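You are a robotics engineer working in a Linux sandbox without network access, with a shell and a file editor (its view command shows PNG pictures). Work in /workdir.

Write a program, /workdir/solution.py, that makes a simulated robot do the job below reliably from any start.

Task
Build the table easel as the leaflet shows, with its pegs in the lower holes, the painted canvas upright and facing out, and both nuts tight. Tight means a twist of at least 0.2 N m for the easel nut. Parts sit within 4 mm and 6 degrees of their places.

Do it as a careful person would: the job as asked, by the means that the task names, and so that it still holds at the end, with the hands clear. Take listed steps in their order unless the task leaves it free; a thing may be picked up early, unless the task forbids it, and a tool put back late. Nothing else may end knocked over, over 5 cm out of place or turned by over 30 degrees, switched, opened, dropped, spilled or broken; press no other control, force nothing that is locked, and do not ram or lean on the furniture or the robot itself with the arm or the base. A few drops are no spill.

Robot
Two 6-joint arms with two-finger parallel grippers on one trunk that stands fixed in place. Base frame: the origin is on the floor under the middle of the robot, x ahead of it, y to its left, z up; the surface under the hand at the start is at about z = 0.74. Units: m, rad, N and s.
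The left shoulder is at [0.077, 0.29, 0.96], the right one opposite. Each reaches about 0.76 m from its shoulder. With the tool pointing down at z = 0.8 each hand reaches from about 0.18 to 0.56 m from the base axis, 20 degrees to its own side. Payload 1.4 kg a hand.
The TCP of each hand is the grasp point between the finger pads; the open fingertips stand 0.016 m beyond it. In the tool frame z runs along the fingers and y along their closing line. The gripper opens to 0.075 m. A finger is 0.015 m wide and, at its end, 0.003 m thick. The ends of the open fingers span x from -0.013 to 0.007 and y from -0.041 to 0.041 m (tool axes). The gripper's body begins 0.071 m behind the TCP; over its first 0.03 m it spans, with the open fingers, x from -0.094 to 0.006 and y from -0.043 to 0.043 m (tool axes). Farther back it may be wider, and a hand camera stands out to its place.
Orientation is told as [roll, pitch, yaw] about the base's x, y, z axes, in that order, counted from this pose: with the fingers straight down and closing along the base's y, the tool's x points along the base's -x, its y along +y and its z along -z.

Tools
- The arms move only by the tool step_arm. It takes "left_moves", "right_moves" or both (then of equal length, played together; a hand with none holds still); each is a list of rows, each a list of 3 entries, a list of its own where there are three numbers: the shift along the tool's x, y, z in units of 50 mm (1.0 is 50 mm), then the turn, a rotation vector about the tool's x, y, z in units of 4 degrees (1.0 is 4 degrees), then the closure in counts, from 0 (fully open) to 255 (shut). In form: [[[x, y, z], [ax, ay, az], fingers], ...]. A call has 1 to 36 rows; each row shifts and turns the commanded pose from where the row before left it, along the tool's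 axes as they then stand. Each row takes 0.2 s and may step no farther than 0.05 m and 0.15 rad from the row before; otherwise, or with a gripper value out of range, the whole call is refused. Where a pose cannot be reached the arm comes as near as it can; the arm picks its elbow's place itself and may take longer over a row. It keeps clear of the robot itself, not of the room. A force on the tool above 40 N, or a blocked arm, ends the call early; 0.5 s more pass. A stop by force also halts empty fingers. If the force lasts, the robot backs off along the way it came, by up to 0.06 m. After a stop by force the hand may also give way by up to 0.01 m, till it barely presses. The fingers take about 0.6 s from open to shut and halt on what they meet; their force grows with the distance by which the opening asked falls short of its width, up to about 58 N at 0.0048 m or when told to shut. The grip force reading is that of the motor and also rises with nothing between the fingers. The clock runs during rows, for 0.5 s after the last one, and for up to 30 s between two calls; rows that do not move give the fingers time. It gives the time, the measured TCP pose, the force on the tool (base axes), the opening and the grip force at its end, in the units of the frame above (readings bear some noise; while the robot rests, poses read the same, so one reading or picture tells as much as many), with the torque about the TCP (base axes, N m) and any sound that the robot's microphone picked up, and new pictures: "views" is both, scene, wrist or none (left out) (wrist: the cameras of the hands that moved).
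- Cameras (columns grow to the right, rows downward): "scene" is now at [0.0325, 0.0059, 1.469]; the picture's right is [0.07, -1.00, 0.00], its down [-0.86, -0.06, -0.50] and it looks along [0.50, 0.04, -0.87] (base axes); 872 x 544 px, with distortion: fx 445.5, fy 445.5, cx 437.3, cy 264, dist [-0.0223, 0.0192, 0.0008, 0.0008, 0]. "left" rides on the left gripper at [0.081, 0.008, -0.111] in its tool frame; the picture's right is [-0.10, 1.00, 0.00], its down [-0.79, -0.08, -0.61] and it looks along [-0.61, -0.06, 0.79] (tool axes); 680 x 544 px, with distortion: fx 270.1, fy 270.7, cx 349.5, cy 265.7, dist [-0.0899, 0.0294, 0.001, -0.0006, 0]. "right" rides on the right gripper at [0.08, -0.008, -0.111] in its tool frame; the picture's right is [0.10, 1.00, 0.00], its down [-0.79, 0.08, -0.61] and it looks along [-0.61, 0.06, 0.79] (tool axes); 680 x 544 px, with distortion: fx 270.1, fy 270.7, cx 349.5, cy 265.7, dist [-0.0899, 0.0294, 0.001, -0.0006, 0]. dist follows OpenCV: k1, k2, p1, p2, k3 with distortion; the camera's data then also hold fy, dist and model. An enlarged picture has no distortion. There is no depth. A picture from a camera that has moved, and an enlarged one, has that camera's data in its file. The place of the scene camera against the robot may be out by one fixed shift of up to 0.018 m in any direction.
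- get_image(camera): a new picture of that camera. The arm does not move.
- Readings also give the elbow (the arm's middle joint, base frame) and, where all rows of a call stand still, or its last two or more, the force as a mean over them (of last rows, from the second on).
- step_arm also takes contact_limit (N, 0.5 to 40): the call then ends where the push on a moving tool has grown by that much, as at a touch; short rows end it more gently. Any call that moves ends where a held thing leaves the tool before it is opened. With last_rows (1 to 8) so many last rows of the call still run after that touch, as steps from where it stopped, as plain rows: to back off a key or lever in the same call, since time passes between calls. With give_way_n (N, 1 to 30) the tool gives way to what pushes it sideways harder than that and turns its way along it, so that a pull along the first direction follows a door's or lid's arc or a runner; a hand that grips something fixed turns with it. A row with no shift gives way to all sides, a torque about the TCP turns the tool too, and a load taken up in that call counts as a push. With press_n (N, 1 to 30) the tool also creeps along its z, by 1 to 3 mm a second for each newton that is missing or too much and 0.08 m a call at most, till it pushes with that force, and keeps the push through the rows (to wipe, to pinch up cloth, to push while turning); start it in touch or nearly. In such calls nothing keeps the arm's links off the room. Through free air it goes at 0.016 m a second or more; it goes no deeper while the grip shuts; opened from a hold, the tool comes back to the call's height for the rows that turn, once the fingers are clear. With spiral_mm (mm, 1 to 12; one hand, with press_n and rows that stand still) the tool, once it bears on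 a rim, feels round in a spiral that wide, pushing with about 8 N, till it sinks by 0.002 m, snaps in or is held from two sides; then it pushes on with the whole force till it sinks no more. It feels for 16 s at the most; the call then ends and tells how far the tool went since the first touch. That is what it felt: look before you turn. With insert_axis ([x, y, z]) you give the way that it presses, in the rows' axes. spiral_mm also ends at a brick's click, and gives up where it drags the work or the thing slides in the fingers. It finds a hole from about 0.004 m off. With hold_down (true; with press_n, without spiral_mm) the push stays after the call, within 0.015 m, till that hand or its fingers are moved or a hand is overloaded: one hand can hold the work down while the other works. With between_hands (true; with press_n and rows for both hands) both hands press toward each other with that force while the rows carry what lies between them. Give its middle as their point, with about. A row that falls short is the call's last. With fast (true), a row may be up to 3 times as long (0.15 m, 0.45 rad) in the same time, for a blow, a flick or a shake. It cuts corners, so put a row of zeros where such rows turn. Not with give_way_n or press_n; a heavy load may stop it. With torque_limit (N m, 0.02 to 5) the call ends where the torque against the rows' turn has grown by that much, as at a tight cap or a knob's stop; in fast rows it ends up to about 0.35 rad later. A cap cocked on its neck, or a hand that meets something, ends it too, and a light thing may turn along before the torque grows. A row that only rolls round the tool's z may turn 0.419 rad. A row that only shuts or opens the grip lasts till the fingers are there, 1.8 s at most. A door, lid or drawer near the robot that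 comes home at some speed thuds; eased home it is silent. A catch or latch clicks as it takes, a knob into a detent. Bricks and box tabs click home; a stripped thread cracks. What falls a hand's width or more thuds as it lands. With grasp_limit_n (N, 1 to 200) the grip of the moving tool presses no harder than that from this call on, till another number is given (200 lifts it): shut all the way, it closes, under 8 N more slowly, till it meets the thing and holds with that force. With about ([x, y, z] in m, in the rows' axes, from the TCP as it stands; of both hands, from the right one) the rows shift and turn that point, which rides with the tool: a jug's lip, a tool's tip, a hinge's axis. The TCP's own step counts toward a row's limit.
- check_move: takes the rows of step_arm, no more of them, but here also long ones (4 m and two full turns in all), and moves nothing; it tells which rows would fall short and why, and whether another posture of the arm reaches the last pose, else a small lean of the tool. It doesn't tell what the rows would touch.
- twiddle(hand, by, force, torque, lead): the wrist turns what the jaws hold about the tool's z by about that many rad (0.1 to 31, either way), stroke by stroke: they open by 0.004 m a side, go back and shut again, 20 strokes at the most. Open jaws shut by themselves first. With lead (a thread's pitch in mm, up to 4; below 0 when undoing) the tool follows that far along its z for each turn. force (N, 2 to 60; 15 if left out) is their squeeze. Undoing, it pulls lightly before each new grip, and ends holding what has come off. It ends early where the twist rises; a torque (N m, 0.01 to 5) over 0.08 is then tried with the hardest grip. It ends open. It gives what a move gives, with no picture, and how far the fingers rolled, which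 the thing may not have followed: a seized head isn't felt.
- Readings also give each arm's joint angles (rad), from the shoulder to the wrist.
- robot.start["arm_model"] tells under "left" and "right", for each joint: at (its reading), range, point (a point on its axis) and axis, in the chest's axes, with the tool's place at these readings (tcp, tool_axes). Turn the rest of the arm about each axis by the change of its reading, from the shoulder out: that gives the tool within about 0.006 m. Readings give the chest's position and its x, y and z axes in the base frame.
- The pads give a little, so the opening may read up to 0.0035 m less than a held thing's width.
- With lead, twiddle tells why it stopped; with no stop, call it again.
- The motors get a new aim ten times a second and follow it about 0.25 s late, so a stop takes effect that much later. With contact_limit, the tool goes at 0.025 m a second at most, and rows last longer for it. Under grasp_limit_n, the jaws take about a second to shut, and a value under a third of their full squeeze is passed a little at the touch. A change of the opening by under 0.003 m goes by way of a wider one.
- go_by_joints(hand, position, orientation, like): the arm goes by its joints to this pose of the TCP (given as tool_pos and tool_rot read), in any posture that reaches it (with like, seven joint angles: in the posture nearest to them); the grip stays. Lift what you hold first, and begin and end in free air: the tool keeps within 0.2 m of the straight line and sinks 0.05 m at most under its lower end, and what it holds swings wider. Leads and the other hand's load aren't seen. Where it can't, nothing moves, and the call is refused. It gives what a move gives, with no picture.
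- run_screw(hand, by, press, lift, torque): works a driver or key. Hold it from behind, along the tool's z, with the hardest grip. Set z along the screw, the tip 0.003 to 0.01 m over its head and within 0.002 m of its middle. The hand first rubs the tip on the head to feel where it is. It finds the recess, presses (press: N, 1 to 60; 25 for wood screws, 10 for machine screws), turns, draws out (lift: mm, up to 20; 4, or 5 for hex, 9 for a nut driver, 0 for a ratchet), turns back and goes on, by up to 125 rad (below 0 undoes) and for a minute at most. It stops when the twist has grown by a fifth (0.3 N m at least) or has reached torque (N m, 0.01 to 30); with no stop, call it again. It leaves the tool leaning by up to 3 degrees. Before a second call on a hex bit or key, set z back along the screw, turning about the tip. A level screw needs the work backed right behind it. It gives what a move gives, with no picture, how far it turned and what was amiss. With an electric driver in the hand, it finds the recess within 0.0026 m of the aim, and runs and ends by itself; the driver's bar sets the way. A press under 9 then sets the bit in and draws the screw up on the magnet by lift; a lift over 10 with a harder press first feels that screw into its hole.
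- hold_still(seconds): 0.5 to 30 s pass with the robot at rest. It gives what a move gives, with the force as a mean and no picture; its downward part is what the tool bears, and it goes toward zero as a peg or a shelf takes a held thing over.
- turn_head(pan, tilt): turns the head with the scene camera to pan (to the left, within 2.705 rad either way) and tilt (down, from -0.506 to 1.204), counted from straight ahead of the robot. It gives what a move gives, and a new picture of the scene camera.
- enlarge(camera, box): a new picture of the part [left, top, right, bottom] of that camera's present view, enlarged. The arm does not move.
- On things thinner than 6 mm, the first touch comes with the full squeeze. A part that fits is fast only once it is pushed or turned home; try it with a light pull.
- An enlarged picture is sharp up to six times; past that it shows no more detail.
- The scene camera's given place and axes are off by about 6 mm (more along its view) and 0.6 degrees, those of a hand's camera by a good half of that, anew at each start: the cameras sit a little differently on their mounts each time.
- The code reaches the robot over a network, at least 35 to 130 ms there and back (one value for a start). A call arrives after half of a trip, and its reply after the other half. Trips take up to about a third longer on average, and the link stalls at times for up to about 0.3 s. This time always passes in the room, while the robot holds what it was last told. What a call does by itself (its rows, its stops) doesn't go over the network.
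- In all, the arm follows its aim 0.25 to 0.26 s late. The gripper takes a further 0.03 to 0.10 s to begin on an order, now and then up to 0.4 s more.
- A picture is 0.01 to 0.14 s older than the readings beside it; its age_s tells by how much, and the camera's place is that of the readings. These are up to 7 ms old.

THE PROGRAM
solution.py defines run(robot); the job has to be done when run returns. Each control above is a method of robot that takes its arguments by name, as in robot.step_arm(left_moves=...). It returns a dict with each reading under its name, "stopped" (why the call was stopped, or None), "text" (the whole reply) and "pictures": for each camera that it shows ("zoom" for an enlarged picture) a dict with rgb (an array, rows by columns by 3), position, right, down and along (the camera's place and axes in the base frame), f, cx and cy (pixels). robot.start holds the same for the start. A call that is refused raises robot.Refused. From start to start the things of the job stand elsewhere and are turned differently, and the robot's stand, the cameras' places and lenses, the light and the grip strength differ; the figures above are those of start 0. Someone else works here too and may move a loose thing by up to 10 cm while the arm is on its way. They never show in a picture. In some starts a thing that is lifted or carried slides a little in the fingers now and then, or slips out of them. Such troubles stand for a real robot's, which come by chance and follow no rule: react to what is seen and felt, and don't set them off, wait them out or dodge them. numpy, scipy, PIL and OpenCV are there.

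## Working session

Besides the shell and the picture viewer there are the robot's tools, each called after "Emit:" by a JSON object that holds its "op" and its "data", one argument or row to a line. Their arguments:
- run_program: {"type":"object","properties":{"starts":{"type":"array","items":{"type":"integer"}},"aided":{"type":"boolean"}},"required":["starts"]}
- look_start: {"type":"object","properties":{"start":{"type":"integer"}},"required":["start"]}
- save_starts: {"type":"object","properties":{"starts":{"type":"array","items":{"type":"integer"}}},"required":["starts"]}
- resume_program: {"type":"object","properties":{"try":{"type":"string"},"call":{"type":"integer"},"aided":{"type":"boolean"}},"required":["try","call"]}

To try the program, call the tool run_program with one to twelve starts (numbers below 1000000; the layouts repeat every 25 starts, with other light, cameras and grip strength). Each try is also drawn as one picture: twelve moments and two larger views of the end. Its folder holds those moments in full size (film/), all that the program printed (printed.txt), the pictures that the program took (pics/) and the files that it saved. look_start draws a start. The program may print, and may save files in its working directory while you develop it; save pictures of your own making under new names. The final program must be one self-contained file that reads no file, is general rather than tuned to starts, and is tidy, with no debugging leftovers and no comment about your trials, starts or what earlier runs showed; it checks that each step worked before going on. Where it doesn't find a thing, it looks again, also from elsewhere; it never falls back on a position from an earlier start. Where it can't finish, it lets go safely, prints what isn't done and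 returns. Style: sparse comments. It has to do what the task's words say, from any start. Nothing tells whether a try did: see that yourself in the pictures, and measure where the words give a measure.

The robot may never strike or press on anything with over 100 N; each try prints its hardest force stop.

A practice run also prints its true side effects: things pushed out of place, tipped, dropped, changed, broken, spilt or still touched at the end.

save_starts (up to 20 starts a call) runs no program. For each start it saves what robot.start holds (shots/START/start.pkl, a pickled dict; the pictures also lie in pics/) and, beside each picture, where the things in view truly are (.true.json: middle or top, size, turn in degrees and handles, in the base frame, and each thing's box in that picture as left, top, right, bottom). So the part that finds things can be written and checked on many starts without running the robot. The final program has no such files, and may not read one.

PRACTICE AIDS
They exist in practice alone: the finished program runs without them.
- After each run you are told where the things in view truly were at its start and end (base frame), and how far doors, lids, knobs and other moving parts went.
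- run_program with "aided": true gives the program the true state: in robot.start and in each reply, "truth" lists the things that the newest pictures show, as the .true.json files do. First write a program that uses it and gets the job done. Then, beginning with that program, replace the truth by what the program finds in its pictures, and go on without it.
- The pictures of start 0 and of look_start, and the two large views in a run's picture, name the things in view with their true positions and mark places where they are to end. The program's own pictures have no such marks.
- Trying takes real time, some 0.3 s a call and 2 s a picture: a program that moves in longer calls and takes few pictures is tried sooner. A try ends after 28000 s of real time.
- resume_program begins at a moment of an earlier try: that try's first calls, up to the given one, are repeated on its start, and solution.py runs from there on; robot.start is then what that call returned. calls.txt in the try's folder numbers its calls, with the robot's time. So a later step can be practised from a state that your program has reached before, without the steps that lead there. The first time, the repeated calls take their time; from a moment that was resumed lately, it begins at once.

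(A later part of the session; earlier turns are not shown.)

```bash
cd /workdir; ls; wc -l dev/*.py; free -m; nproc
```

```text
dev
dev_bak4
pics
runs
shots
solution.py
start0
   249 dev/arm.py
   107 dev/belief.py
   162 dev/bench.py
    85 dev/body.py
    50 dev/dims.py
    21 dev/dims2.py
    33 dev/explore.py
   135 dev/find.py
   159 dev/geom.py
   299 dev/handle.py
    55 dev/harness.py
   524 dev/job.py
   149 dev/kin.py
    42 dev/mock.py
    23 dev/parts.py
   422 dev/plan.py
     6 dev/sh.py
     5 dev/sub.py
    15 dev/truth.py
    38 dev/util.py
   266 dev/vision.py
   289 dev/vision_old.py
  3134 total
               total        used        free      shared  buff/cache   available
Mem:            3984         225        3846          13          71        3758
Swap:              0           0           0
2
```

```bash
cd /workdir/dev; cat job.py
```

```text
from handle import *


PLAYS = {'foot': adjoint(mm(0, 60.8)) @ spread((0.3, 0.3, 0.1), (0.1, 0.1, 1)) @ adjoint(mm(0, 60.8)).T,
         'upright': spread(0.6, (1.3, 1.3, 1.5)), 'peg': spread(1, (3, 0.1, 3)), 'ledge': spread(1, 2), 'canvas': spread(3, 2),
         'head': spread(2, 2), 'nut': spread(2, 2)}
TRIES = 0.0005 * np.array([(0, 0), (0, 0), (1, 1), (0, 0), (-1, -1), (1, -1), (0, 0), (-1, 1), (2, 0), (-2, 0), (0, 2), (0, -2)])


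class Job(Handler):
    """Builds the easel, slot by slot."""

    pressing = slot = threaded = None

    def prepare(self):
        for arm in self.arms:
            T = self.parking(arm)
            self.call('go_by_joints', hand=arm.name, position=T[:3, 3].tolist(), orientation=euler_of(T))
            arm.command = ik(arm.side, T)
        self.survey()
        self.mark('surveyed')
        for arm in self.arms:
            self.calibrate(arm)
            self.park(arm)
        self.hunt(3)
        self.site = self.choose_site()
        self.slots = easel_slots(1 if self.site[0, 0] > 0 else -1)
        self.note('site', self.site[:3, 3], yaw_of(self.site))
        self.mark('prepared')

    def mark(self, name):
        pass

    def slot_for(self, part):
        return next(s for s in self.slots if s.kind == part.kind and s.part is None)

    def shift_aside(self, part, endings):
        starts = self.holds(part.kind, part.world, self.pairs(part.kind), [part])
        found = starts and self.stopover(part, starts, endings)
        if found:
            arm, grasp, W = found
            self.note('aside', part.kind, arm.name, W[:3, 3], yaw_of(W))
            self.take(arm, part, grasp)
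            self.put_down(arm, W)
        else:
            self.drag(part)
        self.mark('aside')

    def lay_aside(self, arm):
        part = arm.held
        endings = self.endings(self.slot_for(part), self.easel)
        found = self.stopover(part, {(arm, self.present_grasp(arm)): 0}, endings)
        if found is None:
            raise Trouble('there is no place to put the %s down' % part.kind)
        self.put_down(arm, found[2])

    def fetch(self, slot):
        """Brings a part for the slot into a hand, in a grasp that can put it in."""
        for _ in range(5):
            if not self.loose(slot.kind):
                self.review()
                self.hunt(8, slot.kind)
            parts = self.loose(slot.kind)
            if not parts:
                raise Trouble('the %s is not to be found' % slot.kind)
            endings = self.endings(slot, self.easel, [t for t in self.loose() if t not in parts]) or self.endings(slot, self.easel)
            choices = [(cost + endings[arm, grasp.final], part, arm, grasp) for part in parts
                       for (arm, grasp), cost in self.holds(part.kind, part.world, endings, [part]).items()]
            if choices:
                cost, part, arm, grasp = min(choices, key=lambda c: c[0])
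                self.note('fetch', part.kind, arm.name, cost, len(choices), grasp.T[:3, 3], grasp.T[:3, 2])
                self.take(arm, part, grasp)
                return arm
            self.shift_aside(max(parts, key=lambda p: len(self.holds(p.kind, p.world, self.pairs(p.kind), [p], 5))), endings)
        raise Trouble('no grasp was found for the %s' % slot.kind)

    def turned(self, arm, slot):
        """Gives the held part the axes of the best of the turns in which it can go into its slot."""
        room = Room(arm, self.built_before(slot, self.easel))
        self.belief.turn(arm.held, inv(slot.best_turn(room, self.easel, inv(arm.held.T), arm.width + 0.01)))

    def lay_rail(self, arm, slot):
        part = arm.held
        self.put_down(arm, self.site)
        slot.part = part
        self.belief.insist(part, None, pose(rz(yaw_of(part.world)), (*part.world[:2, 3], TABLE)), spread((300, 300, 0.2), (0.1, 0.1, 300)))

    def guide(self, slot, base=None, tilt=0.):
        """How the held part is led in: by its key, or tilted, by its hole for one of two bases."""
        self.slot, self.base, self.tilt = slot, base, pose(ry(tilt))
        self.key = slot.key if base is None else shift((inv(slot.T) @ base.T)[0, 3]) @ slot.key

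    def aim(self, out=0., aside=(0, 0)):
        """The pose for the key on the parts that it goes on, drawn out by some way."""
        slot = self.slot
        K = slot.T @ self.key @ shift(z=out)
        if len(slot.on) == 1:
            return slot.on[0].part.world @ inv(slot.on[0].T) @ K @ shift(*aside)
        ends = {s: s.part.world @ shift(z=(inv(s.T) @ K)[2, 3]) for s in slot.on}
        a, b = ends.values()
        x = unit(a[:3, 3] - b[:3, 3])
        y = unit(np.cross(a[:3, 2] + b[:3, 2], x))
        return pose(np.array([x, y, np.cross(x, y)]).T, ends.get(self.base, (a + b) / 2)[:3, 3]) @ shift(*aside)

    def tool_at(self, arm, out=0., aside=(0, 0)):
        return self.aim(out, aside) @ self.tilt @ inv(arm.held.T @ self.key)

    def miss(self, arm):
        """How the held part's key lies to its way in: aside, still to go, and turned."""
        K = arm.held.world @ self.key @ inv(self.tilt)
        out = offset(self.aim(), K)[2]
        return offset(self.aim(out), K) + np.r_[0, 0, out, 0, 0, 0]

    def shaken(self, size=1.):
        """Takes in that the easel may have slid on the table, and its uprights rocked in their sockets."""
        self.belief.loosen(self.slots[0].part, spread((size, size, 0), (0, 0, 0.6 * size)))
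        for slot in self.slots:
            if slot.part and slot.kind == 'upright':
                self.belief.loosen(slot.part, spread(0.05, np.array([0.25, 0.4, 0.3]) * size + (size > 1) * 0.5), slot.part.world @ mm(z=14))

    def relocate(self):
        """Finds the easel again after it may have been pushed some way."""
        self.belief.loosen(self.slots[0].part, spread((10, 10, 0), (0, 0, 5)))
        built = [s.part for s in self.slots if s.part]
        good = self.look(None, [built], apply(self.easel, (0, -0.04, 0.06)), 0.4)[0].good
        self.note('relocate', good, self.easel[:3, 3], yaw_of(self.easel))
        return good

    def beside(self, arm, poses):
        """The room that is left for the other arm while this one goes through some poses."""
        swept = [arm.balls(q) for q in (arm.solve(T, -1) for T in [arm.T] + poses) if q is not None]
        swept += [moved(T, self.load(arm)) + (0, 0, 0, 0.008) for T in poses if arm.held]
        return Room(self.other(arm), self.solids(), np.vstack(swept))

    def steady(self, room, feet, grasps):
        """Holds the easel down by a foot: in a grip, or under shut fingers."""
        arm, options = room.arm, [(foot, g) for foot in feet for g in grasps]
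        rise = shift(z=0.005 * (grasps is PRESSES))
        costs = [room.cost(rise @ foot.world @ g.T, g.open) + g.cost for foot, g in options]
        for k in np.argsort(costs)[:30]:
            foot, grasp = options[k]
            above = room.way_out(rise @ foot.world @ grasp.T, grasp.open) if costs[k] < NEVER else None
            if above is not None and self.room(arm).route(arm.q, arm.solve(above), arm.opening) is not None:
                break
        else:
            return False
        self.note('steady', arm.name, costs[k], grasp.T[:3, 3], grasp.T[:3, 2])
        self.go(arm, arm.solve(above), grasp.open + 0.004)
        self.glance(arm, foot)
        self.pressing, T = arm, foot.world @ grasp.T
        if grasp.width:
            self.surround(arm, foot, grasp, T, above)
            arm.grip(0)
            T = arm.T
        else:
            arm.line(shift(z=0.006) @ T)
            arm.settle(shift(z=0.004) @ T, 1.5, 1, 2)
        arm.push([T] * 2, -2.5 * EZ, FINGERTIP)
        arm.push([T] * 2, -8 * EZ, FINGERTIP)
        self.note('presses', offset(T, arm.T), arm.force, arm.opening)
        return True

    def unsteady(self):
        arm, self.pressing = self.pressing, None
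        if arm:
            arm.push([arm.T] * 2, 0 * EZ, FINGERTIP)
            if arm.opening > 0.02:
                arm.grip(arm.opening + 0.014)
            arm.line(shift(z=0.005) @ arm.T, free=False)
            self.back_off(arm, arm.opening)

    def observers(self, arm, out):
        """The cameras that are to watch a part go in; the other hand comes to help where its view adds much."""
        other, room = self.other(arm), self.beside(arm, [self.tool_at(arm, z) for z in np.linspace(out, 0, 3 + int(out / 0.025))])
        if self.slot.kind == 'peg' and self.steady(room, [self.slot.on[0].on[0].part], PRESSES):
            return [arm, None, other]
        weights = np.array([1, 1, 0.2, 0.02 ** 2, 0.02 ** 2, 0.02 ** 2])
        q = self.vantage(other, [arm.held] + [s.part for s in self.slot.on], self.aim(out), self.slot.span, weights, room)
        if q is None or self.room(other).route(other.q, q, WIDEST) is None:
            return [arm, None]
        self.go(other, q, WIDEST)
        self.glance(other)
        return [arm, None, other]

    def inspect(self, arm, out):
        """Looks at the held part and the parts that it goes on."""
        slot = self.slot
        parts = [arm.held] + [s.part for s in slot.on]
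        middle = self.aim(out) @ inv(self.key) @ slot.key @ shift(z=min(0, slot.mouth - out) * (out > slot.mouth))
        seen, missed = self.watch(self.eyes, parts, middle, slot.span)
        self.note('seen', self.miss(arm), len(seen), len(missed))
        if missed:
            if arm.held in missed:
                self.feel(arm)
            if missed - {arm.held}:
                self.relocate()
            seen, missed = self.watch(self.eyes, parts, middle, slot.span)
        if not seen >= ({self.base.part} if self.base else set(parts[1:])) or (missed and out > slot.mouth):
            raise Trouble('the %s and its place are not both to be seen' % slot.kind)
        return self.miss(arm)

    def align(self, arm, out, within=1.):
        """Looks and corrects till the held part is on its way in, some way out."""
        for _ in range(4):
            miss = self.inspect(arm, out)
            if np.abs(miss[:2]).max() * 1000 < within and np.abs(miss[3:]).max() < 0.02:
                return
            arm.settle(self.tool_at(arm, out), (within / 2, within / 2, 1.5), 0.5, 2, arm.held.T @ self.key)

    def shove(self, arm, out, force, wiggle=0.):
        """Moves the held part along its way in and pushes, rocking it by wiggle degrees; gives how far it still has to go."""
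        key, goal, start = arm.held.T @ self.key, self.aim(out) @ self.tilt, self.miss(arm)[2]
        poses = [self.aim(z) @ self.tilt for z in np.linspace(start, out, int(abs(start - out) / 0.005) + 2)[1:]] + [goal] * 2
        if wiggle:
            sway = [math.radians(wiggle) * np.array([math.cos(t), math.sin(t), 0.6 * math.sin(1.5 * t)]) for t in np.arange(10) * 1.2]
            poses += [goal @ pose(rot(v)) for v in sway] + [goal] * 2
        arm.push([K @ inv(key) for K in poses], -force * goal[:3, 2], key[:3, 3])
        self.note('shove', out * 1000, force, wiggle, self.miss(arm), arm.force)
        return self.miss(arm)[2]

    def enter(self, arm, depth=0.0055, above=0.003):
        """Tries the part at the mouth, a little elsewhere each time, till it goes in."""
        mouth, level = self.slot.mouth, self.slot.kind == 'peg'
        for k, aside in enumerate(TRIES):
            arm.line(self.tool_at(arm, mouth + above, aside), 0.03, False)
            if k % 3 == 0:
                self.shaken(0.5 * (k > 0))
                self.align(arm, mouth + above)
            self.note('settle', arm.settle(self.tool_at(arm, mouth + above, aside), (0.4, 0.4, 1.5), 0.5, 4, arm.held.T @ self.key))
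            arm.line(self.tool_at(arm, mouth - depth, aside), 0.015, False)
            self.note('peck', self.miss(arm))
            if self.miss(arm)[2] > mouth - 0.0035:
                self.shove(arm, mouth - depth, 2.5 if self.pressing else 1.2, 0.7)
            if level:
                self.shaken(1.5)
                self.inspect(arm, mouth)
            if self.miss(arm)[2] < mouth - 0.003:
                return
        raise Trouble('the %s does not go in' % self.slot.kind)

    def home(self, arm, force):
        """Pushes a part that has entered all the way in."""
        while (stage := self.miss(arm)[2] - 0.025) > 0.008:
            if self.shove(arm, stage, 0.5) > stage + 0.006 and self.shove(arm, stage, force, 1) > stage + 0.006:
                raise Trouble('the %s sticks on its way' % self.slot.kind)
        left = self.shove(arm, 0, min(1, force / 2))
        for share, wiggle in ((0.5, 0), (1, 1), (1, 2)):
            if left > 0.0012:
                left = self.shove(arm, 0, share * force, wiggle)
        if left > 0.003:
            raise Trouble('the %s does not go home' % self.slot.kind)

    def present(self, arm, slot):
        """Carries the held part to just before its slot, and sets the cameras on it."""
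        self.guide(slot)
        self.go(arm, arm.path([self.aim() @ inv(slot.key) @ slot.shifts[0] @ inv(arm.held.T)])[0])
        self.shaken()
        self.feel(arm)
        self.glance(arm, arm.held)
        self.eyes = self.observers(arm, slot.mouth + 0.003)
        self.mark('over ' + slot.kind)

    def release(self, arm, slot):
        """Lets go of a part in its slot and checks that it sits there; if not, grips it again to push it home."""
        part, parent = arm.held, slot.on[0] if slot.kind in ('upright', 'peg') else self.slots[0]
        for last in (False, False, True):
            grasp = self.present_grasp(arm)
            self.shove(arm, 0, 0)
            self.let_go(arm, 0.008)
            self.shaken()
            self.belief.attach(part, parent.part)
            if slot.kind == 'upright':
                part.T = part.T @ mm(z=14) @ pose(rx(-0.018)) @ mm(z=-14)
            fit = self.glance(arm, part).get(part)
            if not (fit and fit.good):
                self.belief.loosen(part, spread(3, 3), part.world @ shift(*part.shape.centre))
                if not self.watch([arm, None], [part] + [s.part for s in slot.on], part.world, 1.3 * slot.span)[0] >= {part}:
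                    self.belief.attach(part, None)
                    self.unsure = True
                    raise Trouble('the %s has not stayed in its place' % part.kind)
            place = self.aim() @ inv(self.key)
            miss = offset(place, part.world)
            self.note('placed', miss)
            if last or (np.abs(miss[:3]).max() < 0.0024 and np.abs(miss[3:] * (1, part.kind != 'peg', 1)).max() < 0.08):
                break
            self.seize(arm, part, grasp)
            self.lay_canvas(arm, slot) if slot.kind == 'canvas' else self.home(arm, 5)
        self.unsteady()
        slot.part = part
        self.belief.insist(part, parent.part, inv(parent.part.world) @ place, PLAYS[slot.kind])

    def lay_foot(self, arm, slot):
        self.enter(arm)
        self.home(arm, 4)

    lay_upright = lay_foot

    def lay_peg(self, arm, slot):
        self.enter(arm)
        for _ in range(3):
            self.shove(arm, -0.001, (0.5, 2, 3)[_], _)
            self.shaken(1.5)
            if self.inspect(arm, slot.mouth)[2] < 0.001:
                return
        raise Trouble('the peg does not go home')

    def lay_ledge(self, arm, slot):
        """Tilted a little, it takes the upright far from the hand first, and then leads that one along."""
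        hand = inv(arm.held.T)[0, 3]
        far, near = sorted(slot.on, key=lambda s: s.T[0, 3] * hand)
        for base in (far, near):
            self.guide(slot, base, math.copysign(0.075, far.T[0, 3]))
            self.enter(arm, above=0.003 if base is far else 0.002)
        self.guide(slot)
        self.home(arm, 2.5)

    lay_head = lay_ledge

    def lay_canvas(self, arm, slot):
        arm.line(self.tool_at(arm, 0.013, (0, -0.004)))
        self.inspect(arm, 0.013)
        arm.settle(self.tool_at(arm, 0.013, (0, -0.003)), (1.5, 1, 1.5), 0.7, 3, arm.held.T)
        arm.line(self.tool_at(arm, 0.003, (0, -0.002)), 0.02, False)
        self.home(arm, 2)

    def stroke(self, start, end, out, sink=0.):
        """Tool poses that turn around a stud from one angle to another."""
        n = int(abs(end - start) / 0.13) + 1
        return [self.aim(out - sink * k / n) @ pose(rz(start + (end - start) * k / n)) @ self.hold for k in range(1, n + 1)]

    def angle(self, arm):
        return (yaw_of(inv(self.aim()) @ arm.T @ inv(self.hold)) - 1) % -(2 * np.pi) + 1

    def height(self, nut, eyes):
        """How far a nut is seen to stand above the head rail."""
        head = self.slots[9].part
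        self.shaken(0.7)
        self.belief.loosen(head, spread((0.1, 0.1, 0.02), (0.3, 0.05, 0.2)), self.aim())
        self.belief.loosen(nut, spread((0.1, 0.1, 0.8), (0.3, 0.3, 0)))
        seen, missed = self.watch(eyes, [nut, head, self.slot.on[0].part], nut.world, 0.07)
        if missed:
            self.relocate()
            seen, missed = self.watch(eyes, [nut, head, self.slot.on[0].part], nut.world, 0.07)
        self.note('height', (inv(head.world) @ nut.world)[:3, 3] * 1000, offset(self.aim(), nut.world)[:3] * 1000, len(seen), len(missed))
        return (inv(head.world) @ nut.world)[2, 3] - head.shape.high[2] if seen >= {nut, head} else None

    def start_nut(self, arm, span):
        """Sets the nut on its stud and turns it, till a light pull shows that the thread has taken."""
        nut, mouth = arm.held, self.slot.mouth
        for aside in TRIES[1:]:
            arm.line(self.tool_at(arm, mouth + 0.005), 0.03)
            self.shaken(0.7)
            self.align(arm, mouth + 0.005, 0.9)
            self.hold = inv(nut.T)
            arm.settle(self.tool_at(arm, mouth + 0.002, aside), (0.4, 0.4, 1.5), 0.5, 4, nut.T)
            arm.line(self.tool_at(arm, mouth - 0.001, aside), 0.015, False)
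            out = self.shove(arm, mouth - 0.0005, 1.5)
            if out < mouth - 0.003:
                continue
            arm.push(self.stroke(0, -span, out, 0.0005), -1.5 * self.aim()[:3, 2], nut.T[:3, 3])
            arm.line(self.stroke(-span, -span, mouth + 0.0035)[0], 0.015, False)
            upright = self.slot.on[0]
            self.belief.loosen(upright.part, spread((0, 0, 2), 0))
            height = self.height(nut, self.eyes)
            self.belief.loosen(upright.part, spread((0, 0, 3), 0))
            self.belief.insist(upright.part, upright.on[0].part, FLOOR, spread((300, 300, 0.2), 300))
            self.note('pulled', self.miss(arm), arm.force)
            if height is not None and height < mouth + 0.0008:
                arm.push(self.stroke(-span, -span, out) * 3, -1.5 * self.aim()[:3, 2], nut.T[:3, 3])
                return
            arm.follow(arm.path(self.stroke(-span, 0, mouth + 0.005)))
        raise Trouble('the nut does not take the thread')

    def regrip(self, arm, nut, angle, force):
        """Opens, turns the hand back around the nut and grips it again; gives the nut's height."""
        arm.grip(0.037)
        out = max(0, offset(self.aim(), nut.world)[2])
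        arm.follow(arm.path(self.stroke(self.angle(arm), angle, out)))
        height = self.height(nut, [arm])
        arm.settle(self.stroke(angle, angle, offset(self.aim(), nut.world)[2])[0], 1, 1, 2, inv(self.hold))
        arm.grip(0, force)
        if not 0.021 < arm.opening < 0.029:
            raise Trouble('the fingers missed the nut')
        return height

    def run_down(self, arm, nut, span):
        for _ in range(int(4 + 55 / span)):
            height = self.regrip(arm, nut, 0, 28)
            path = arm.path(self.stroke(0, -span, offset(self.aim(), nut.world)[2], 0.00017 * span))
            arm.anchor()
            stopped = arm.send(arm.aims(path)[0], torque_limit=0.12)['stopped']
            nut.T = nut.T @ shift(z=0.00017 * self.angle(arm))
            self.note('stroke', self.angle(arm), arm.opening)
            if stopped and (height or 0) < 0.0015:
                return
        raise Trouble('the nut does not come down')

    def twist(self, arm, goal):
        """Turns the gripped nut on in small steps; tells whether it has come to stand the twist."""
        axis, out = self.aim()[:3, 2], offset(self.aim(), arm.T @ inv(self.hold))[2]
        felt = [0.1, 0.1]
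        while np.mean(felt[-2:]) < goal and self.angle(arm) > -0.65 and len(felt) < 24:
            poses = self.stroke(self.angle(arm), self.angle(arm) - 0.045, out) * 3
            reply = arm.push(poses, 0 * EZ, (0, 0, 0), (0.06 - np.mean(felt[-2:])) * axis)
            felt.append(np.array(reply[arm.name + '_moment']) @ axis)
            self.note('twist', felt[-1], math.degrees(self.angle(arm)), arm.force, (inv(self.aim()) @ arm.T @ inv(self.hold))[:3, 3] * 1000)
        return np.mean(felt[-2:]) >= goal

    def lay_nut(self, arm, slot):
        nut = arm.held
        high, low = slot.arc(Room(arm, self.built_before(slot, self.easel)), self.aim(), inv(nut.T), 0.036)
        span = min(high - low - 0.15, 3.3)
        self.belief.attach(self.slots[9].part, slot.on[0].part)
        self.start_nut(arm, span)
        self.belief.attach(nut, slot.on[0].part)
        arm.held, nut.T, self.threaded = None, nut.T @ pose(rz(span)), (arm, nut, span)
        self.mark('started')

    def tighten(self, arm, nut):
        arm.grip(0.037)
        room = self.beside(arm, self.stroke(self.angle(arm), 0, 0) + self.stroke(0, -0.8, 0))
        if not any(self.steady(room, [s.part for s in self.slots[1:3]], grasps) for grasps in (GRASPS['foot'], PRESSES)):
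            raise Trouble('the easel cannot be held down')
        for goal in (0.4, 0.4, 0.38, 0.35, 0.33):
            self.regrip(arm, nut, -0.1, 200)
            if self.twist(arm, goal):
                arm.grip(0.037)
                self.back_off(arm, 0.037)
                return self.unsteady()
        raise Trouble('the nut does not get tight')

    def screw(self, slot):
        """Runs down and tightens the nut that has taken its thread."""
        arm, nut, span = self.threaded
        self.guide(slot)
        if gap(arm.T, nut.world)[0] > 0.025:
            T = self.stroke(0, 0, offset(self.aim(), nut.world)[2])[0]
            self.go(arm, arm.path([self.aim() @ shift(z=0.03) @ inv(self.aim()) @ T])[0], 0.037)
            self.height(nut, [arm, None])
            arm.line(self.stroke(0, 0, offset(self.aim(), nut.world)[2])[0])
        self.run_down(arm, nut, span)
        self.mark('seated')
        self.tighten(arm, nut)
        slot.part, self.threaded = nut, None

    def carrier(self):
        return next((a for a in self.arms if a.held), None)

    def fill(self, slot):
        if self.carrier() and self.carrier().held.kind != slot.kind:
            self.lay_aside(self.carrier())
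        if not (self.carrier() or self.threaded):
            if self.unsure:
                return self.review()
            blockers = [t for t in self.blockers(self.easel) if slot.kind == 'rail' or t.kind != slot.kind]
            if blockers and slot.kind in ('rail', 'foot'):
                return self.shift_aside(blockers[0], self.endings(self.slot_for(blockers[0]), self.easel))
            self.turned(self.fetch(slot), slot)
            self.mark('holds ' + slot.kind)
        arm = self.carrier()
        if arm:
            if slot.on and self.slot is not slot:
                self.present(arm, slot)
            getattr(self, 'lay_' + slot.kind)(arm, slot)
        if self.threaded:
            self.screw(slot)
        elif slot.on:
            self.release(arm, slot)
        self.slot = self.tried = None
        self.mark('done ' + slot.kind)

    def withdraw(self, arm):
        """Draws the held part back out along its way in."""
        out = self.slot.shifts[0][:3, 3] @ self.slot.key[:3, 2]
        if self.miss(arm)[2] < out - 0.003 and np.abs(self.miss(arm)[:2]).max() < 0.03:
            self.shove(arm, out, -0.5)

    def recover(self, again):
        """Frees both hands after a trouble. A part that has given trouble again is put down for a new grasp."""
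        if self.tried:
            self.failures[self.tried] += 0.7
        for arm in self.arms:
            arm.grip(0, 45) if arm.held else arm.anchor()
            if arm.held and not arm.holding():
                self.note('dropped', arm.held.kind, arm.T[:3, 3])
                self.forget(arm.held)
                arm.held, self.unsure = None, True
        arm, slot = self.carrier(), self.slot
        if arm and slot:
            self.withdraw(arm)
        self.slot = None
        self.unsteady()
        for idle in self.arms:
            if idle is not arm and self.room(idle).gap(idle.q, idle.opening) < 0.006:
                idle.grip(idle.opening + 0.012)
                self.back_off(idle, idle.opening)
        if self.slots[0].part:
            self.park(self.other(arm) if arm else self.arms[1])
            self.shaken(3)
            self.relocate()
        if arm and again:
            self.lay_aside(arm)

    def build(self):
        if self.site is None:
            self.prepare()
        troubles, mend = collections.Counter(), False
        while slot := next((s for s in self.slots if s.part is None), None):
            try:
                if mend:
                    mend = False
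                    self.recover(troubles[slot] % 2 == 0)
                    self.mark('recovered')
                self.fill(slot)
            except Trouble as trouble:
                self.note('TROUBLE', trouble)
                self.mark('trouble')
                troubles[slot] += 1
                mend = True
                if troubles[slot] > 6:
                    raise
        for arm in self.arms:
            self.park(arm)
        self.mark('finished')
```

```bash
cd /workdir/dev; cat handle.py; cat harness.py
```

```text
from plan import *

FINGERTIP = (-0.003, 0, 0.016)


class Handler(Planner):
    """Looks at parts, takes them and puts them down."""

    unsure, tried, chance = False, None, np.random.default_rng(0)

    def load(self, arm):
        return moved(arm.held.T, SKIN[arm.held.kind]) if arm.held else None

    def go(self, arm, q, opening=None):
        """Takes an arm to joint angles, clear of everything."""
        route = self.room(arm).route(arm.q, q, arm.opening if opening is None else max(opening, arm.opening), self.load(arm))
        if route is None:
            raise Trouble('there is no way for the %s arm' % arm.name)
        arm.travel(route, None if opening is None else closure(opening))

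    def parking(self, arm):
        return pose(rz(1.2 * arm.side) @ DOWN, (0.13, 0.56 * arm.side, 0.98))

    def park(self, arm):
        if gap(arm.T, self.parking(arm))[0] > 0.05:
            self.go(arm, arm.solve(self.parking(arm), -1))

    def glance(self, arm, first=None):
        """Looks through a hand's camera at all that it shows, and gives the fits."""
        view, fits = self.shoot(arm), {}
        for thing in sorted(self.showing(view, self.things), key=lambda t: (t is first, -t.shape.radius)):
            fit = fits[thing] = self.sight(view, [thing], 0.6 if thing in self.boards else 0.72, thing in self.boards)
            if fit.count > 40 and fit.quality < 0.4 and thing in self.loose():
                self.unsure = True
        return fits

    def lens(self, arm):
        return self.lenses[arm.name if arm else 'scene']

    def zoom(self, arm, T, at, span):
        return float(np.clip(self.lens(arm)['size'][1] * apply(inv(T), at)[2] / self.lens(arm)['f'] / span, 1.05, 6))

    def look(self, arm, groups, at, span):
        """An enlarged look at a point, span wide, through a hand's camera or the head's."""
        view = self.shoot(arm, at, self.zoom(arm, (arm.camera if arm else self.head).world, at, span))
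        return [self.sight(view, group) for group in groups]

    def prospect(self, arm, parts, K, span, q=None):
        """The doubt that a look would leave about each part, in the axes of the pose K; with q, from those joint angles."""
        T = self.head.world if arm is None else arm.camera.world if q is None else arm.pose(q) @ arm.camera.T
        view = Outlook(self.lens(arm), Frame(T), K[:3, 3], self.zoom(arm, T, K[:3, 3], span))
        bodies = [(SAME, Balls(a.balls(q if a is arm else None))) for a in self.arms]
        doubts = []
        for part in parts:
            t = Trace(view, K, [part.solid], [o.solid for o in self.things if o is not part] + bodies, 14.)
            if len(t) < 10:
                doubts.append(spread(50, 1.5))
                continue
            J = t.rates(t.n)
            doubts.append(np.linalg.inv(J.T @ J / max(1., len(t) / 30.) ** 0.5 + np.linalg.inv(spread(50, 1.5))) + self.blur(view, K, t.P))
        return doubts

    def vantage(self, arm, parts, K, span, weights, room):
        """Joint angles from which a hand's camera best shows how the parts lie to each other, beside the other cameras."""
        known = sum(np.linalg.inv(sum(self.prospect(eye, parts, K, span))) for eye in (self.other(arm), None))
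        rng, best = np.random.default_rng(2), (math.sqrt(weights @ np.diag(np.linalg.inv(known))), None)
        before, count = best[0], 0
        heading = math.atan2(K[1, 3] - 0.3 * arm.side, K[0, 3] - 0.06)
        for _ in range(700):
            yaw, pitch, swing, roll = rng.uniform((-0.5, -1.4, -1.2, -1.9), (0.5, 0, 1.2, 1.9))
            R = rz(heading + yaw) @ ry(pitch) @ rx(swing) @ rz(roll) @ DOWN
            subject = apply(arm.camera.T, unit(rng.uniform((-0.8, -0.75, 1), (0.8, 0.1, 1))) * rng.uniform(0.12, 0.26))
            q = arm.solve(pose(R, K[:3, 3] - R @ subject), 0.1)
            if q is None or room.gap(q, WIDEST) < 0.025:
                continue
            doubt = np.linalg.inv(known + np.linalg.inv(sum(self.prospect(arm, parts, K, span, q))))
            best = min(best, (math.sqrt(weights @ np.diag(doubt)) + 1e-4 * np.abs(q - arm.q) @ LEVER, q), key=lambda b: b[0])
            count += 1
            if count == 45:
                break
        self.note('vantage', before * 1000, best[0] * 1000, count)
        return best[1] if before > 0.0004 and best[0] < 0.8 * before else None

    def watch(self, eyes, parts, K, span):
        """Looks at parts around the pose K through the cameras that show them; gives those seen, and those missed."""
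        seen, missed = set(), set()
        for eye in eyes:
            shown = [p for p, d in zip(parts, self.prospect(eye, parts, K, span)) if d[0, 0] < 0.04 ** 2]
            if len(shown) > 1 or (shown and eye and eye.held):
                for part, fit in zip(shown, self.look(eye, [[p] for p in shown], K[:3, 3], span)):
                    (seen if fit.good else missed if fit.count > 20 else set()).add(part)
        return seen, missed - seen

    def review(self):
        """Looks over the whole table and finds the parts that have moved."""
        for arm in self.arms:
            self.park(arm)
        view = self.survey_view()
        if self.slots[0].part and not self.slots[1].part and not self.sight(view, [self.slots[0].part]).good:
            self.slots[0].part = None
        for thing in self.loose():
            if thing.parent is None:
                self.belief.loosen(thing, spread(1.5, 1), thing.world @ shift(*thing.shape.centre))
                fit = self.sight(view, [thing])
                if not fit.good and fit.count > 25:
                    self.forget(thing)
        if self.missing():
            self.discover(view, self.on_table)
        self.unsure = False

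    def in_sight(self, view, points, bodies):
        u, z = view.project(points)
        seen = view.inside(u, 20) & (z > 0.02)
        for T, shape in self.solids(self.boards) + [(SAME, Balls(balls)) for balls in bodies]:
            seen[seen] = ~shape.hides(apply(inv(T), points[seen]), apply(inv(T), view.eye), 0.006)
        return seen

    def hunt(self, looks, kind=None):
        """Looks for missing parts through the hands' cameras, first where the head cannot see."""
        grid = np.stack(np.meshgrid(np.arange(self.edge, 0.81, 0.025), np.arange(-0.64, 0.62, 0.025), [TABLE + 0.01]), -1).reshape(-1, 3)
        grid = grid[self.on_table[self.table.cells(grid)]]
        overview = Outlook(self.lens(None), self.head, grid[0], 1)
        worth = np.where(self.in_sight(overview, grid, [a.balls() for a in self.arms]), 0.04, 1.)
        for _ in range(looks):
            if not [k for k in self.missing() if kind in (None, k)]:
                break
            options = []
            for arm in self.arms:
                room = Room(arm, self.solids())
                for reach, bearing, z, yaw, pitch, roll in self.chance.uniform((0.2, -1, 0.86, -0.8, -1.2, -1.9), (0.68, 0.7, 1.1, 0.8, 0, 1.9), (400, 6)):
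                    R = rz(bearing * arm.side)
                    q = arm.solve(pose(R @ rz(yaw) @ ry(pitch) @ rz(roll) @ DOWN, R @ (reach, 0, z) + (0.06, 0.3 * arm.side, 0)), 0.1)
                    if q is not None and room.gap(q, WIDEST) > 0.03:
                        view = Outlook(self.lens(arm), Frame(arm.pose(q) @ arm.camera.T), grid[0], 1)
                        ray = view.eye - grid
                        seen = self.in_sight(view, grid, [arm.balls(q, WIDEST)]) & (ray[:, 2] > 2.2 * (ray * ray).sum(1))
                        options.append((worth @ seen, arm, q, seen))
            _, arm, q, seen = max(options, key=lambda o: o[0])
            self.park(self.other(arm))
            self.go(arm, q, WIDEST)
            self.glance(arm)
            self.discover(self.shoot(arm), self.on_table)
            worth[seen] *= 0.1

    def calibrate(self, arm):
        """Learns an arm's errors from looks at the things on its side."""
        board = self.boards[arm.side < 0].world[:3, 3]
        for x, y, z, yaw, pitch, roll in ((-0.06, 0, 0.93, 0, 15, 0), (-0.08, -0.07, 0.88, -65, 10, 15), (-0.09, -0.14, 0.9, 20, 30, -20)):
            R = ry(-math.radians(pitch)) @ rx(math.radians(roll) * arm.side) @ rz(math.radians(yaw) * arm.side) @ DOWN
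            for up in (0, 0.03, 0.06):
                q = arm.solve(pose(R, (min(board[0], 0.48) + x, board[1] + y * arm.side, z + up)))
                if q is not None and self.room(arm).gap(q, WIDEST) > 0.03:
                    self.go(arm, q)
                    self.glance(arm)
                    break

    def close_look(self, arm, part, at):
        """Makes sure of a part from just above it."""
        self.belief.loosen(part, spread(1, 0.7), part.world @ shift(*part.shape.centre))
        fit = self.glance(arm, part).get(part)
        closer = self.look(arm, [[part]], at, min(0.16, 4 * part.shape.radius))[0]
        if not (fit and fit.good) and not (closer.good and closer.quality > 0.85):
            self.forget(part)
            self.unsure = True
        if self.unsure:
            raise Trouble('a part is not where it was')

    def surround(self, arm, part, grasp, goal, above):
        near = blend(goal, above, 0.45)
        arm.follow(arm.steps(near), True, closure(grasp.open))
        arm.settle(near, (2, 1.5, 2), 1.2, 3)
        arm.line(goal, 0.04)
        miss = arm.settle(goal, (1.2, 1.5, 1.2), 1.2, 3)
        self.note('take', part.kind, miss)
        if np.abs(miss[:3]).max() > 0.004:
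            arm.line(above)
            raise Trouble('the fingers did not get around the %s' % part.kind)

    def seize(self, arm, part, grasp):
        """Grips a part after a close look at it."""
        self.tried = arm, grasp.final
        above = self.room(arm).way_out(part.world @ grasp.T, grasp.open)
        if above is None:
            raise Trouble('the %s is not to be reached' % part.kind)
        self.go(arm, arm.solve(above), grasp.open + 0.008)
        self.close_look(arm, part, (part.world @ grasp.T)[:3, 3])
        room, goal = self.room(arm), part.world @ grasp.T
        rise = next((z for z in np.arange(0, 0.004, 0.0005) if room.cost(shift(z=z) @ goal, grasp.open) < NEVER), None)
        above = None if rise is None else room.way_out(shift(z=rise) @ goal, grasp.open)
        if above is None:
            raise Trouble('the %s lies otherwise than it seemed' % part.kind)
        self.surround(arm, part, grasp, shift(z=rise) @ goal, above)
        arm.grip(0, 9 if grasp.skew else 45)
        self.note('width', arm.opening, grasp.width)
        if not -0.005 < arm.opening - grasp.width < 0.003 + 0.025 * grasp.skew:
            arm.grip(grasp.open)
            arm.line(above)
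            self.unsure = True
            raise Trouble('the fingers missed the %s' % part.kind)
        arm.held, arm.width = part, grasp.width - 0.001
        self.belief.attach(part, arm.tool)

    def take(self, arm, part, grasp):
        self.park(self.other(arm))
        self.seize(arm, part, grasp)
        up = self.lift(self.room(arm), part.kind, part.world, grasp)
        arm.line(shift(z=0.03) @ arm.T if up is None else up @ inv(part.world @ grasp.T) @ arm.T, 0.04)
        if grasp.skew:
            arm.grip(0, 45)
            self.note('width', arm.opening, grasp.width)
            part.T = inv(grasp.final.T) @ grasp.T @ part.T
        self.held_flat(arm, grasp)
        self.feel(arm)

    def held_flat(self, arm, grasp):
        """Takes in that the pads have drawn the part in between them."""
        M, loose = adjoint(grasp.final.T), 1 + 8 * grasp.skew
        self.belief.loosen(arm.held, spread((0.7 * loose, 3, 0.7 * loose), (4, 1.5 * loose, 4)), arm.T)
        self.belief.insist(arm.held, arm.tool, inv(grasp.final.T), M @ spread((300, 0.4 * loose, 300), (0.8 * loose, 300, 0.8 * loose)) @ M.T)

    def feel(self, arm):
        """Finds how the held part lies in the fingers now."""
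        part, before = arm.held, arm.held.T
        for size in (0.5, 3, 7):
            self.belief.loosen(part, spread((size, 0.05 * size, size), (0.2 * size, 2 * size, 0.2 * size)), arm.T)
            if self.look(arm, [[part]], arm.T[:3, 3], min(0.2, 4 * part.shape.radius) * (1 + size / 8))[0].good:
                return self.note('feel', size, offset(SAME, part.T @ inv(before)))
        raise Trouble('the %s is not to be seen in the hand' % part.kind)

    def let_go(self, arm, spare=0.012):
        part = arm.held
        self.belief.attach(part, None)
        self.belief.loosen(part, spread(1, 1), arm.T)
        arm.held, opening = None, arm.width + 0.002 + spare
        arm.grip(opening)
        self.back_off(arm, opening)

    def back_off(self, arm, opening):
        room = self.room(arm)
        away = room.way_out(arm.T, opening)
        if away is None:
            away = room.way_out(arm.T, opening, far=0.03)
        arm.line(arm.T @ shift(z=-0.03) if away is None else away)

    @staticmethod
    def present_grasp(arm):
        grasp = Grasp((0, 0, 0), EY, -EZ, 0, arm.width * 1000)
        grasp.T = inv(arm.held.T)
        return grasp

    def put_down(self, arm, W):
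        """Lays the held part at W, where it rests on the table or a board."""
        part = arm.held
        above = self.lift(self.room(arm), part.kind, W, self.present_grasp(arm))
        if above is None:
            raise Trouble('the %s cannot be put there' % part.kind)
        self.go(arm, arm.solve(above))
        self.feel(arm)
        self.glance(arm, part)
        near = shift(z=0.008) @ W @ inv(part.T)
        arm.line(near)
        arm.settle(near, 2, 0.8, 3, part.T)
        arm.line(shift(z=-0.0015) @ W @ inv(part.T), 0.03, False)
        self.note('down', offset(W, part.world))
        self.let_go(arm)
        self.glance(arm, part)
        self.ground(part)

    def drag(self, part):
        """Draws a part that cannot be gripped where it lies to a better place, under a fingertip."""
        found = self.drag_way(part)
        if found is None:
            raise Trouble('the %s is out of reach' % part.kind)
        arm, poses, way = found
        self.note('drag', part.kind, arm.name, len(poses), poses[0][:3, 2], poses[0][:3, 3], poses[-1][:3, 3])
        self.park(self.other(arm))
        self.go(arm, arm.solve(Room(arm, self.solids()).way_out(shift(z=0.006) @ poses[0], 0)), 0.03)
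        self.close_look(arm, part, poses[0][:3, 3])
        change = shift(*(part.world @ inv(way[0]) @ poses[0] - poses[0])[:3, 3])
        poses = [change @ blend(A, B, t) for A, B in zip(poses, poses[1:]) for t in (0, 1 / 3, 2 / 3)] + [change @ poses[-1]] * 3
        arm.follow(arm.steps(shift(z=0.006) @ poses[0]), True, closure(0))
        arm.settle(shift(z=0.004) @ poses[0], 1.5, 1.5, 2)
        arm.push(poses[:1] * 2, -2 * EZ, FINGERTIP)
        arm.push(poses[:1] * 2 + poses, -4.5 * EZ, FINGERTIP)
        self.note('dragged', (arm.T - poses[-1])[:3, 3] * 1000, arm.force)
        at = shift(*arm.T[:3, 3])
        self.belief.put(part, None, shift(*(arm.T - poses[-1])[:3, 3] * (1, 1, 0)) @ change @ way[-1], spread(1, 3))
        self.belief.loosen(part, spread((6, 6, 2), (1, 1, 10)), at)
        arm.push([arm.T] * 2, 0 * EZ, FINGERTIP)
        arm.line(shift(z=0.007) @ arm.T, free=False)
        self.back_off(arm, 0)
        arm.grip(0.05)
        fit = self.glance(arm, part).get(part)
        if fit and fit.good:
            self.note('lies', offset(change @ way[-1], part.world))
            self.ground(part)
        else:
            self.forget(part)
        self.review()
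import resource,pickle,glob,os,time,traceback,json
from job import *
import util
np.set_printoptions(precision=4,suppress=True,linewidth=190)
def fmt(w):
    if isinstance(w,np.ndarray) and w.shape==(6,): return '[%.1f %.1f %.1f|%.1f %.1f %.1f]'%(*(w[:3]*1e3),*np.degrees(w[3:]))
    if isinstance(w,(float,np.floating)): return '%.4g'%w
    return str(w)
class Dev(Job):
    def __init__(s,robot):
        s.n=0;s.t=0;s.pic=0;s.last=None;s.tr=[];super().__init__(robot)
    def note(s,*w,f='log.txt'):
        open(f,'a').write('%d %.0fs '%(s.n,s.t)+' '.join(map(fmt,w))+'\n')
        if f=='log.txt':s.note(*w,f='all.txt')
    def call(s,control,**k):
        r=super().call(control,**k);s.n+=1;s.t=r.get('time_s',s.t)
        if r.get('stopped'):s.note('STOPPED',control,r['stopped'])
        if 'left_tool_pos' in r:
            s.reply={k:v for k,v in r.items() if k!='pictures'}
            extra=[l for l in r['text'].split('\n') if any(w in l.lower() for w in('sound','click','thud','crack','heard'))]
            if extra:s.note('SOUND',extra)
            open('replies.txt','a').write(f'--- {s.n} {control}\n'+r['text']+'\n')
        return r
    def trace(s,view,group,fit):
        if s.last is not view:s.pic+=1;s.tr=[];s.last=view
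        s.tr.append(fit.trace);r=group[0]
        if fit.count:s.note('  pic',s.pic,'+'.join(t.kind for t in group[:2])+('..' if len(group)>2 else ''),'OK' if fit.good else 'BAD','n%d q%.2f c%.1f'%(fit.count,fit.quality,fit.cost),offset(fit.prior,fit.W),f='all.txt')
        os.makedirs('ov',exist_ok=True);im=util.overlay(view,s.tr)
        cv2.imwrite('ov/%03d.jpg'%s.pic,im[:,:,::-1],[1,85])
    def __getstate__(s):
        return {k:v for k,v in s.__dict__.items() if k not in('robot','last','tr')}|dict(last=None,tr=[])
    def mark(s,name):
        s.note('MARK',name,time.strftime('%H:%M:%S'),'cpu %.0f rss %d'%(time.process_time(),resource.getrusage(0).ru_maxrss/1024));c=s.__class__;s.__class__=Dev;pickle.dump(s,open('ck_%d.pkl'%s.n,'wb'));s.__class__=c
        open('/workdir/runs/marks.txt','a').write(json.dumps([os.getcwd(),s.n,s.t,name,s.arms[0].read.tolist(),s.arms[1].read.tolist()])+'\n')
        if name==s.stop:raise KeyboardInterrupt
def refresh(j):
    for o,n in zip(j.slots,easel_slots(1 if j.site is None or j.site[0,0]>0 else -1)):
        o.__class__=n.__class__;o.__dict__.update({k:v for k,v in n.__dict__.items() if k not in('part','on')})
    for a in j.arms:a.angles=getattr(a,'angles',None) or j.reply[a.name+'_joint angles']
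    for t in j.things:t.shape=SHAPES[t.kind]
    j.failures=collections.Counter();j.tried=None
def start(robot,cls=Dev,stop=None):
    if robot.start.get('time_s',1)==0: j=cls(robot)
    else:
        q=np.r_[read_joints(robot.start,'left'),read_joints(robot.start,'right')];st=os.getcwd().split('_start')[-1].split('_')[0]
        M=[m for m in map(json.loads,open('/workdir/runs/marks.txt')) if m[0].split('_start')[-1].split('_')[0]==st and os.path.exists(f'{m[0]}/ck_{m[1]}.pkl')]
        d,n=min(M[::-1],key=lambda m:np.abs(np.r_[m[4],m[5]]-q).max()+1e-4*abs(m[2]-robot.start.get('time_s',m[2])))[:2]
        j=pickle.load(open(f'{d}/ck_{n}.pkl','rb'));j.__class__=cls;j.robot=robot;refresh(j);j.note('RESUMED',d,n)
    j.stop=stop;t0=time.time()
    try:j.build()
    except KeyboardInterrupt:pass
    except Exception:
        j.note(traceback.format_exc());print(traceback.format_exc()[-200:]);j.stop=None;j.mark('failed')
    print('end',j.n,'%.0f s sim, %.0f s real'%(j.t,time.time()-t0))
    return j
```

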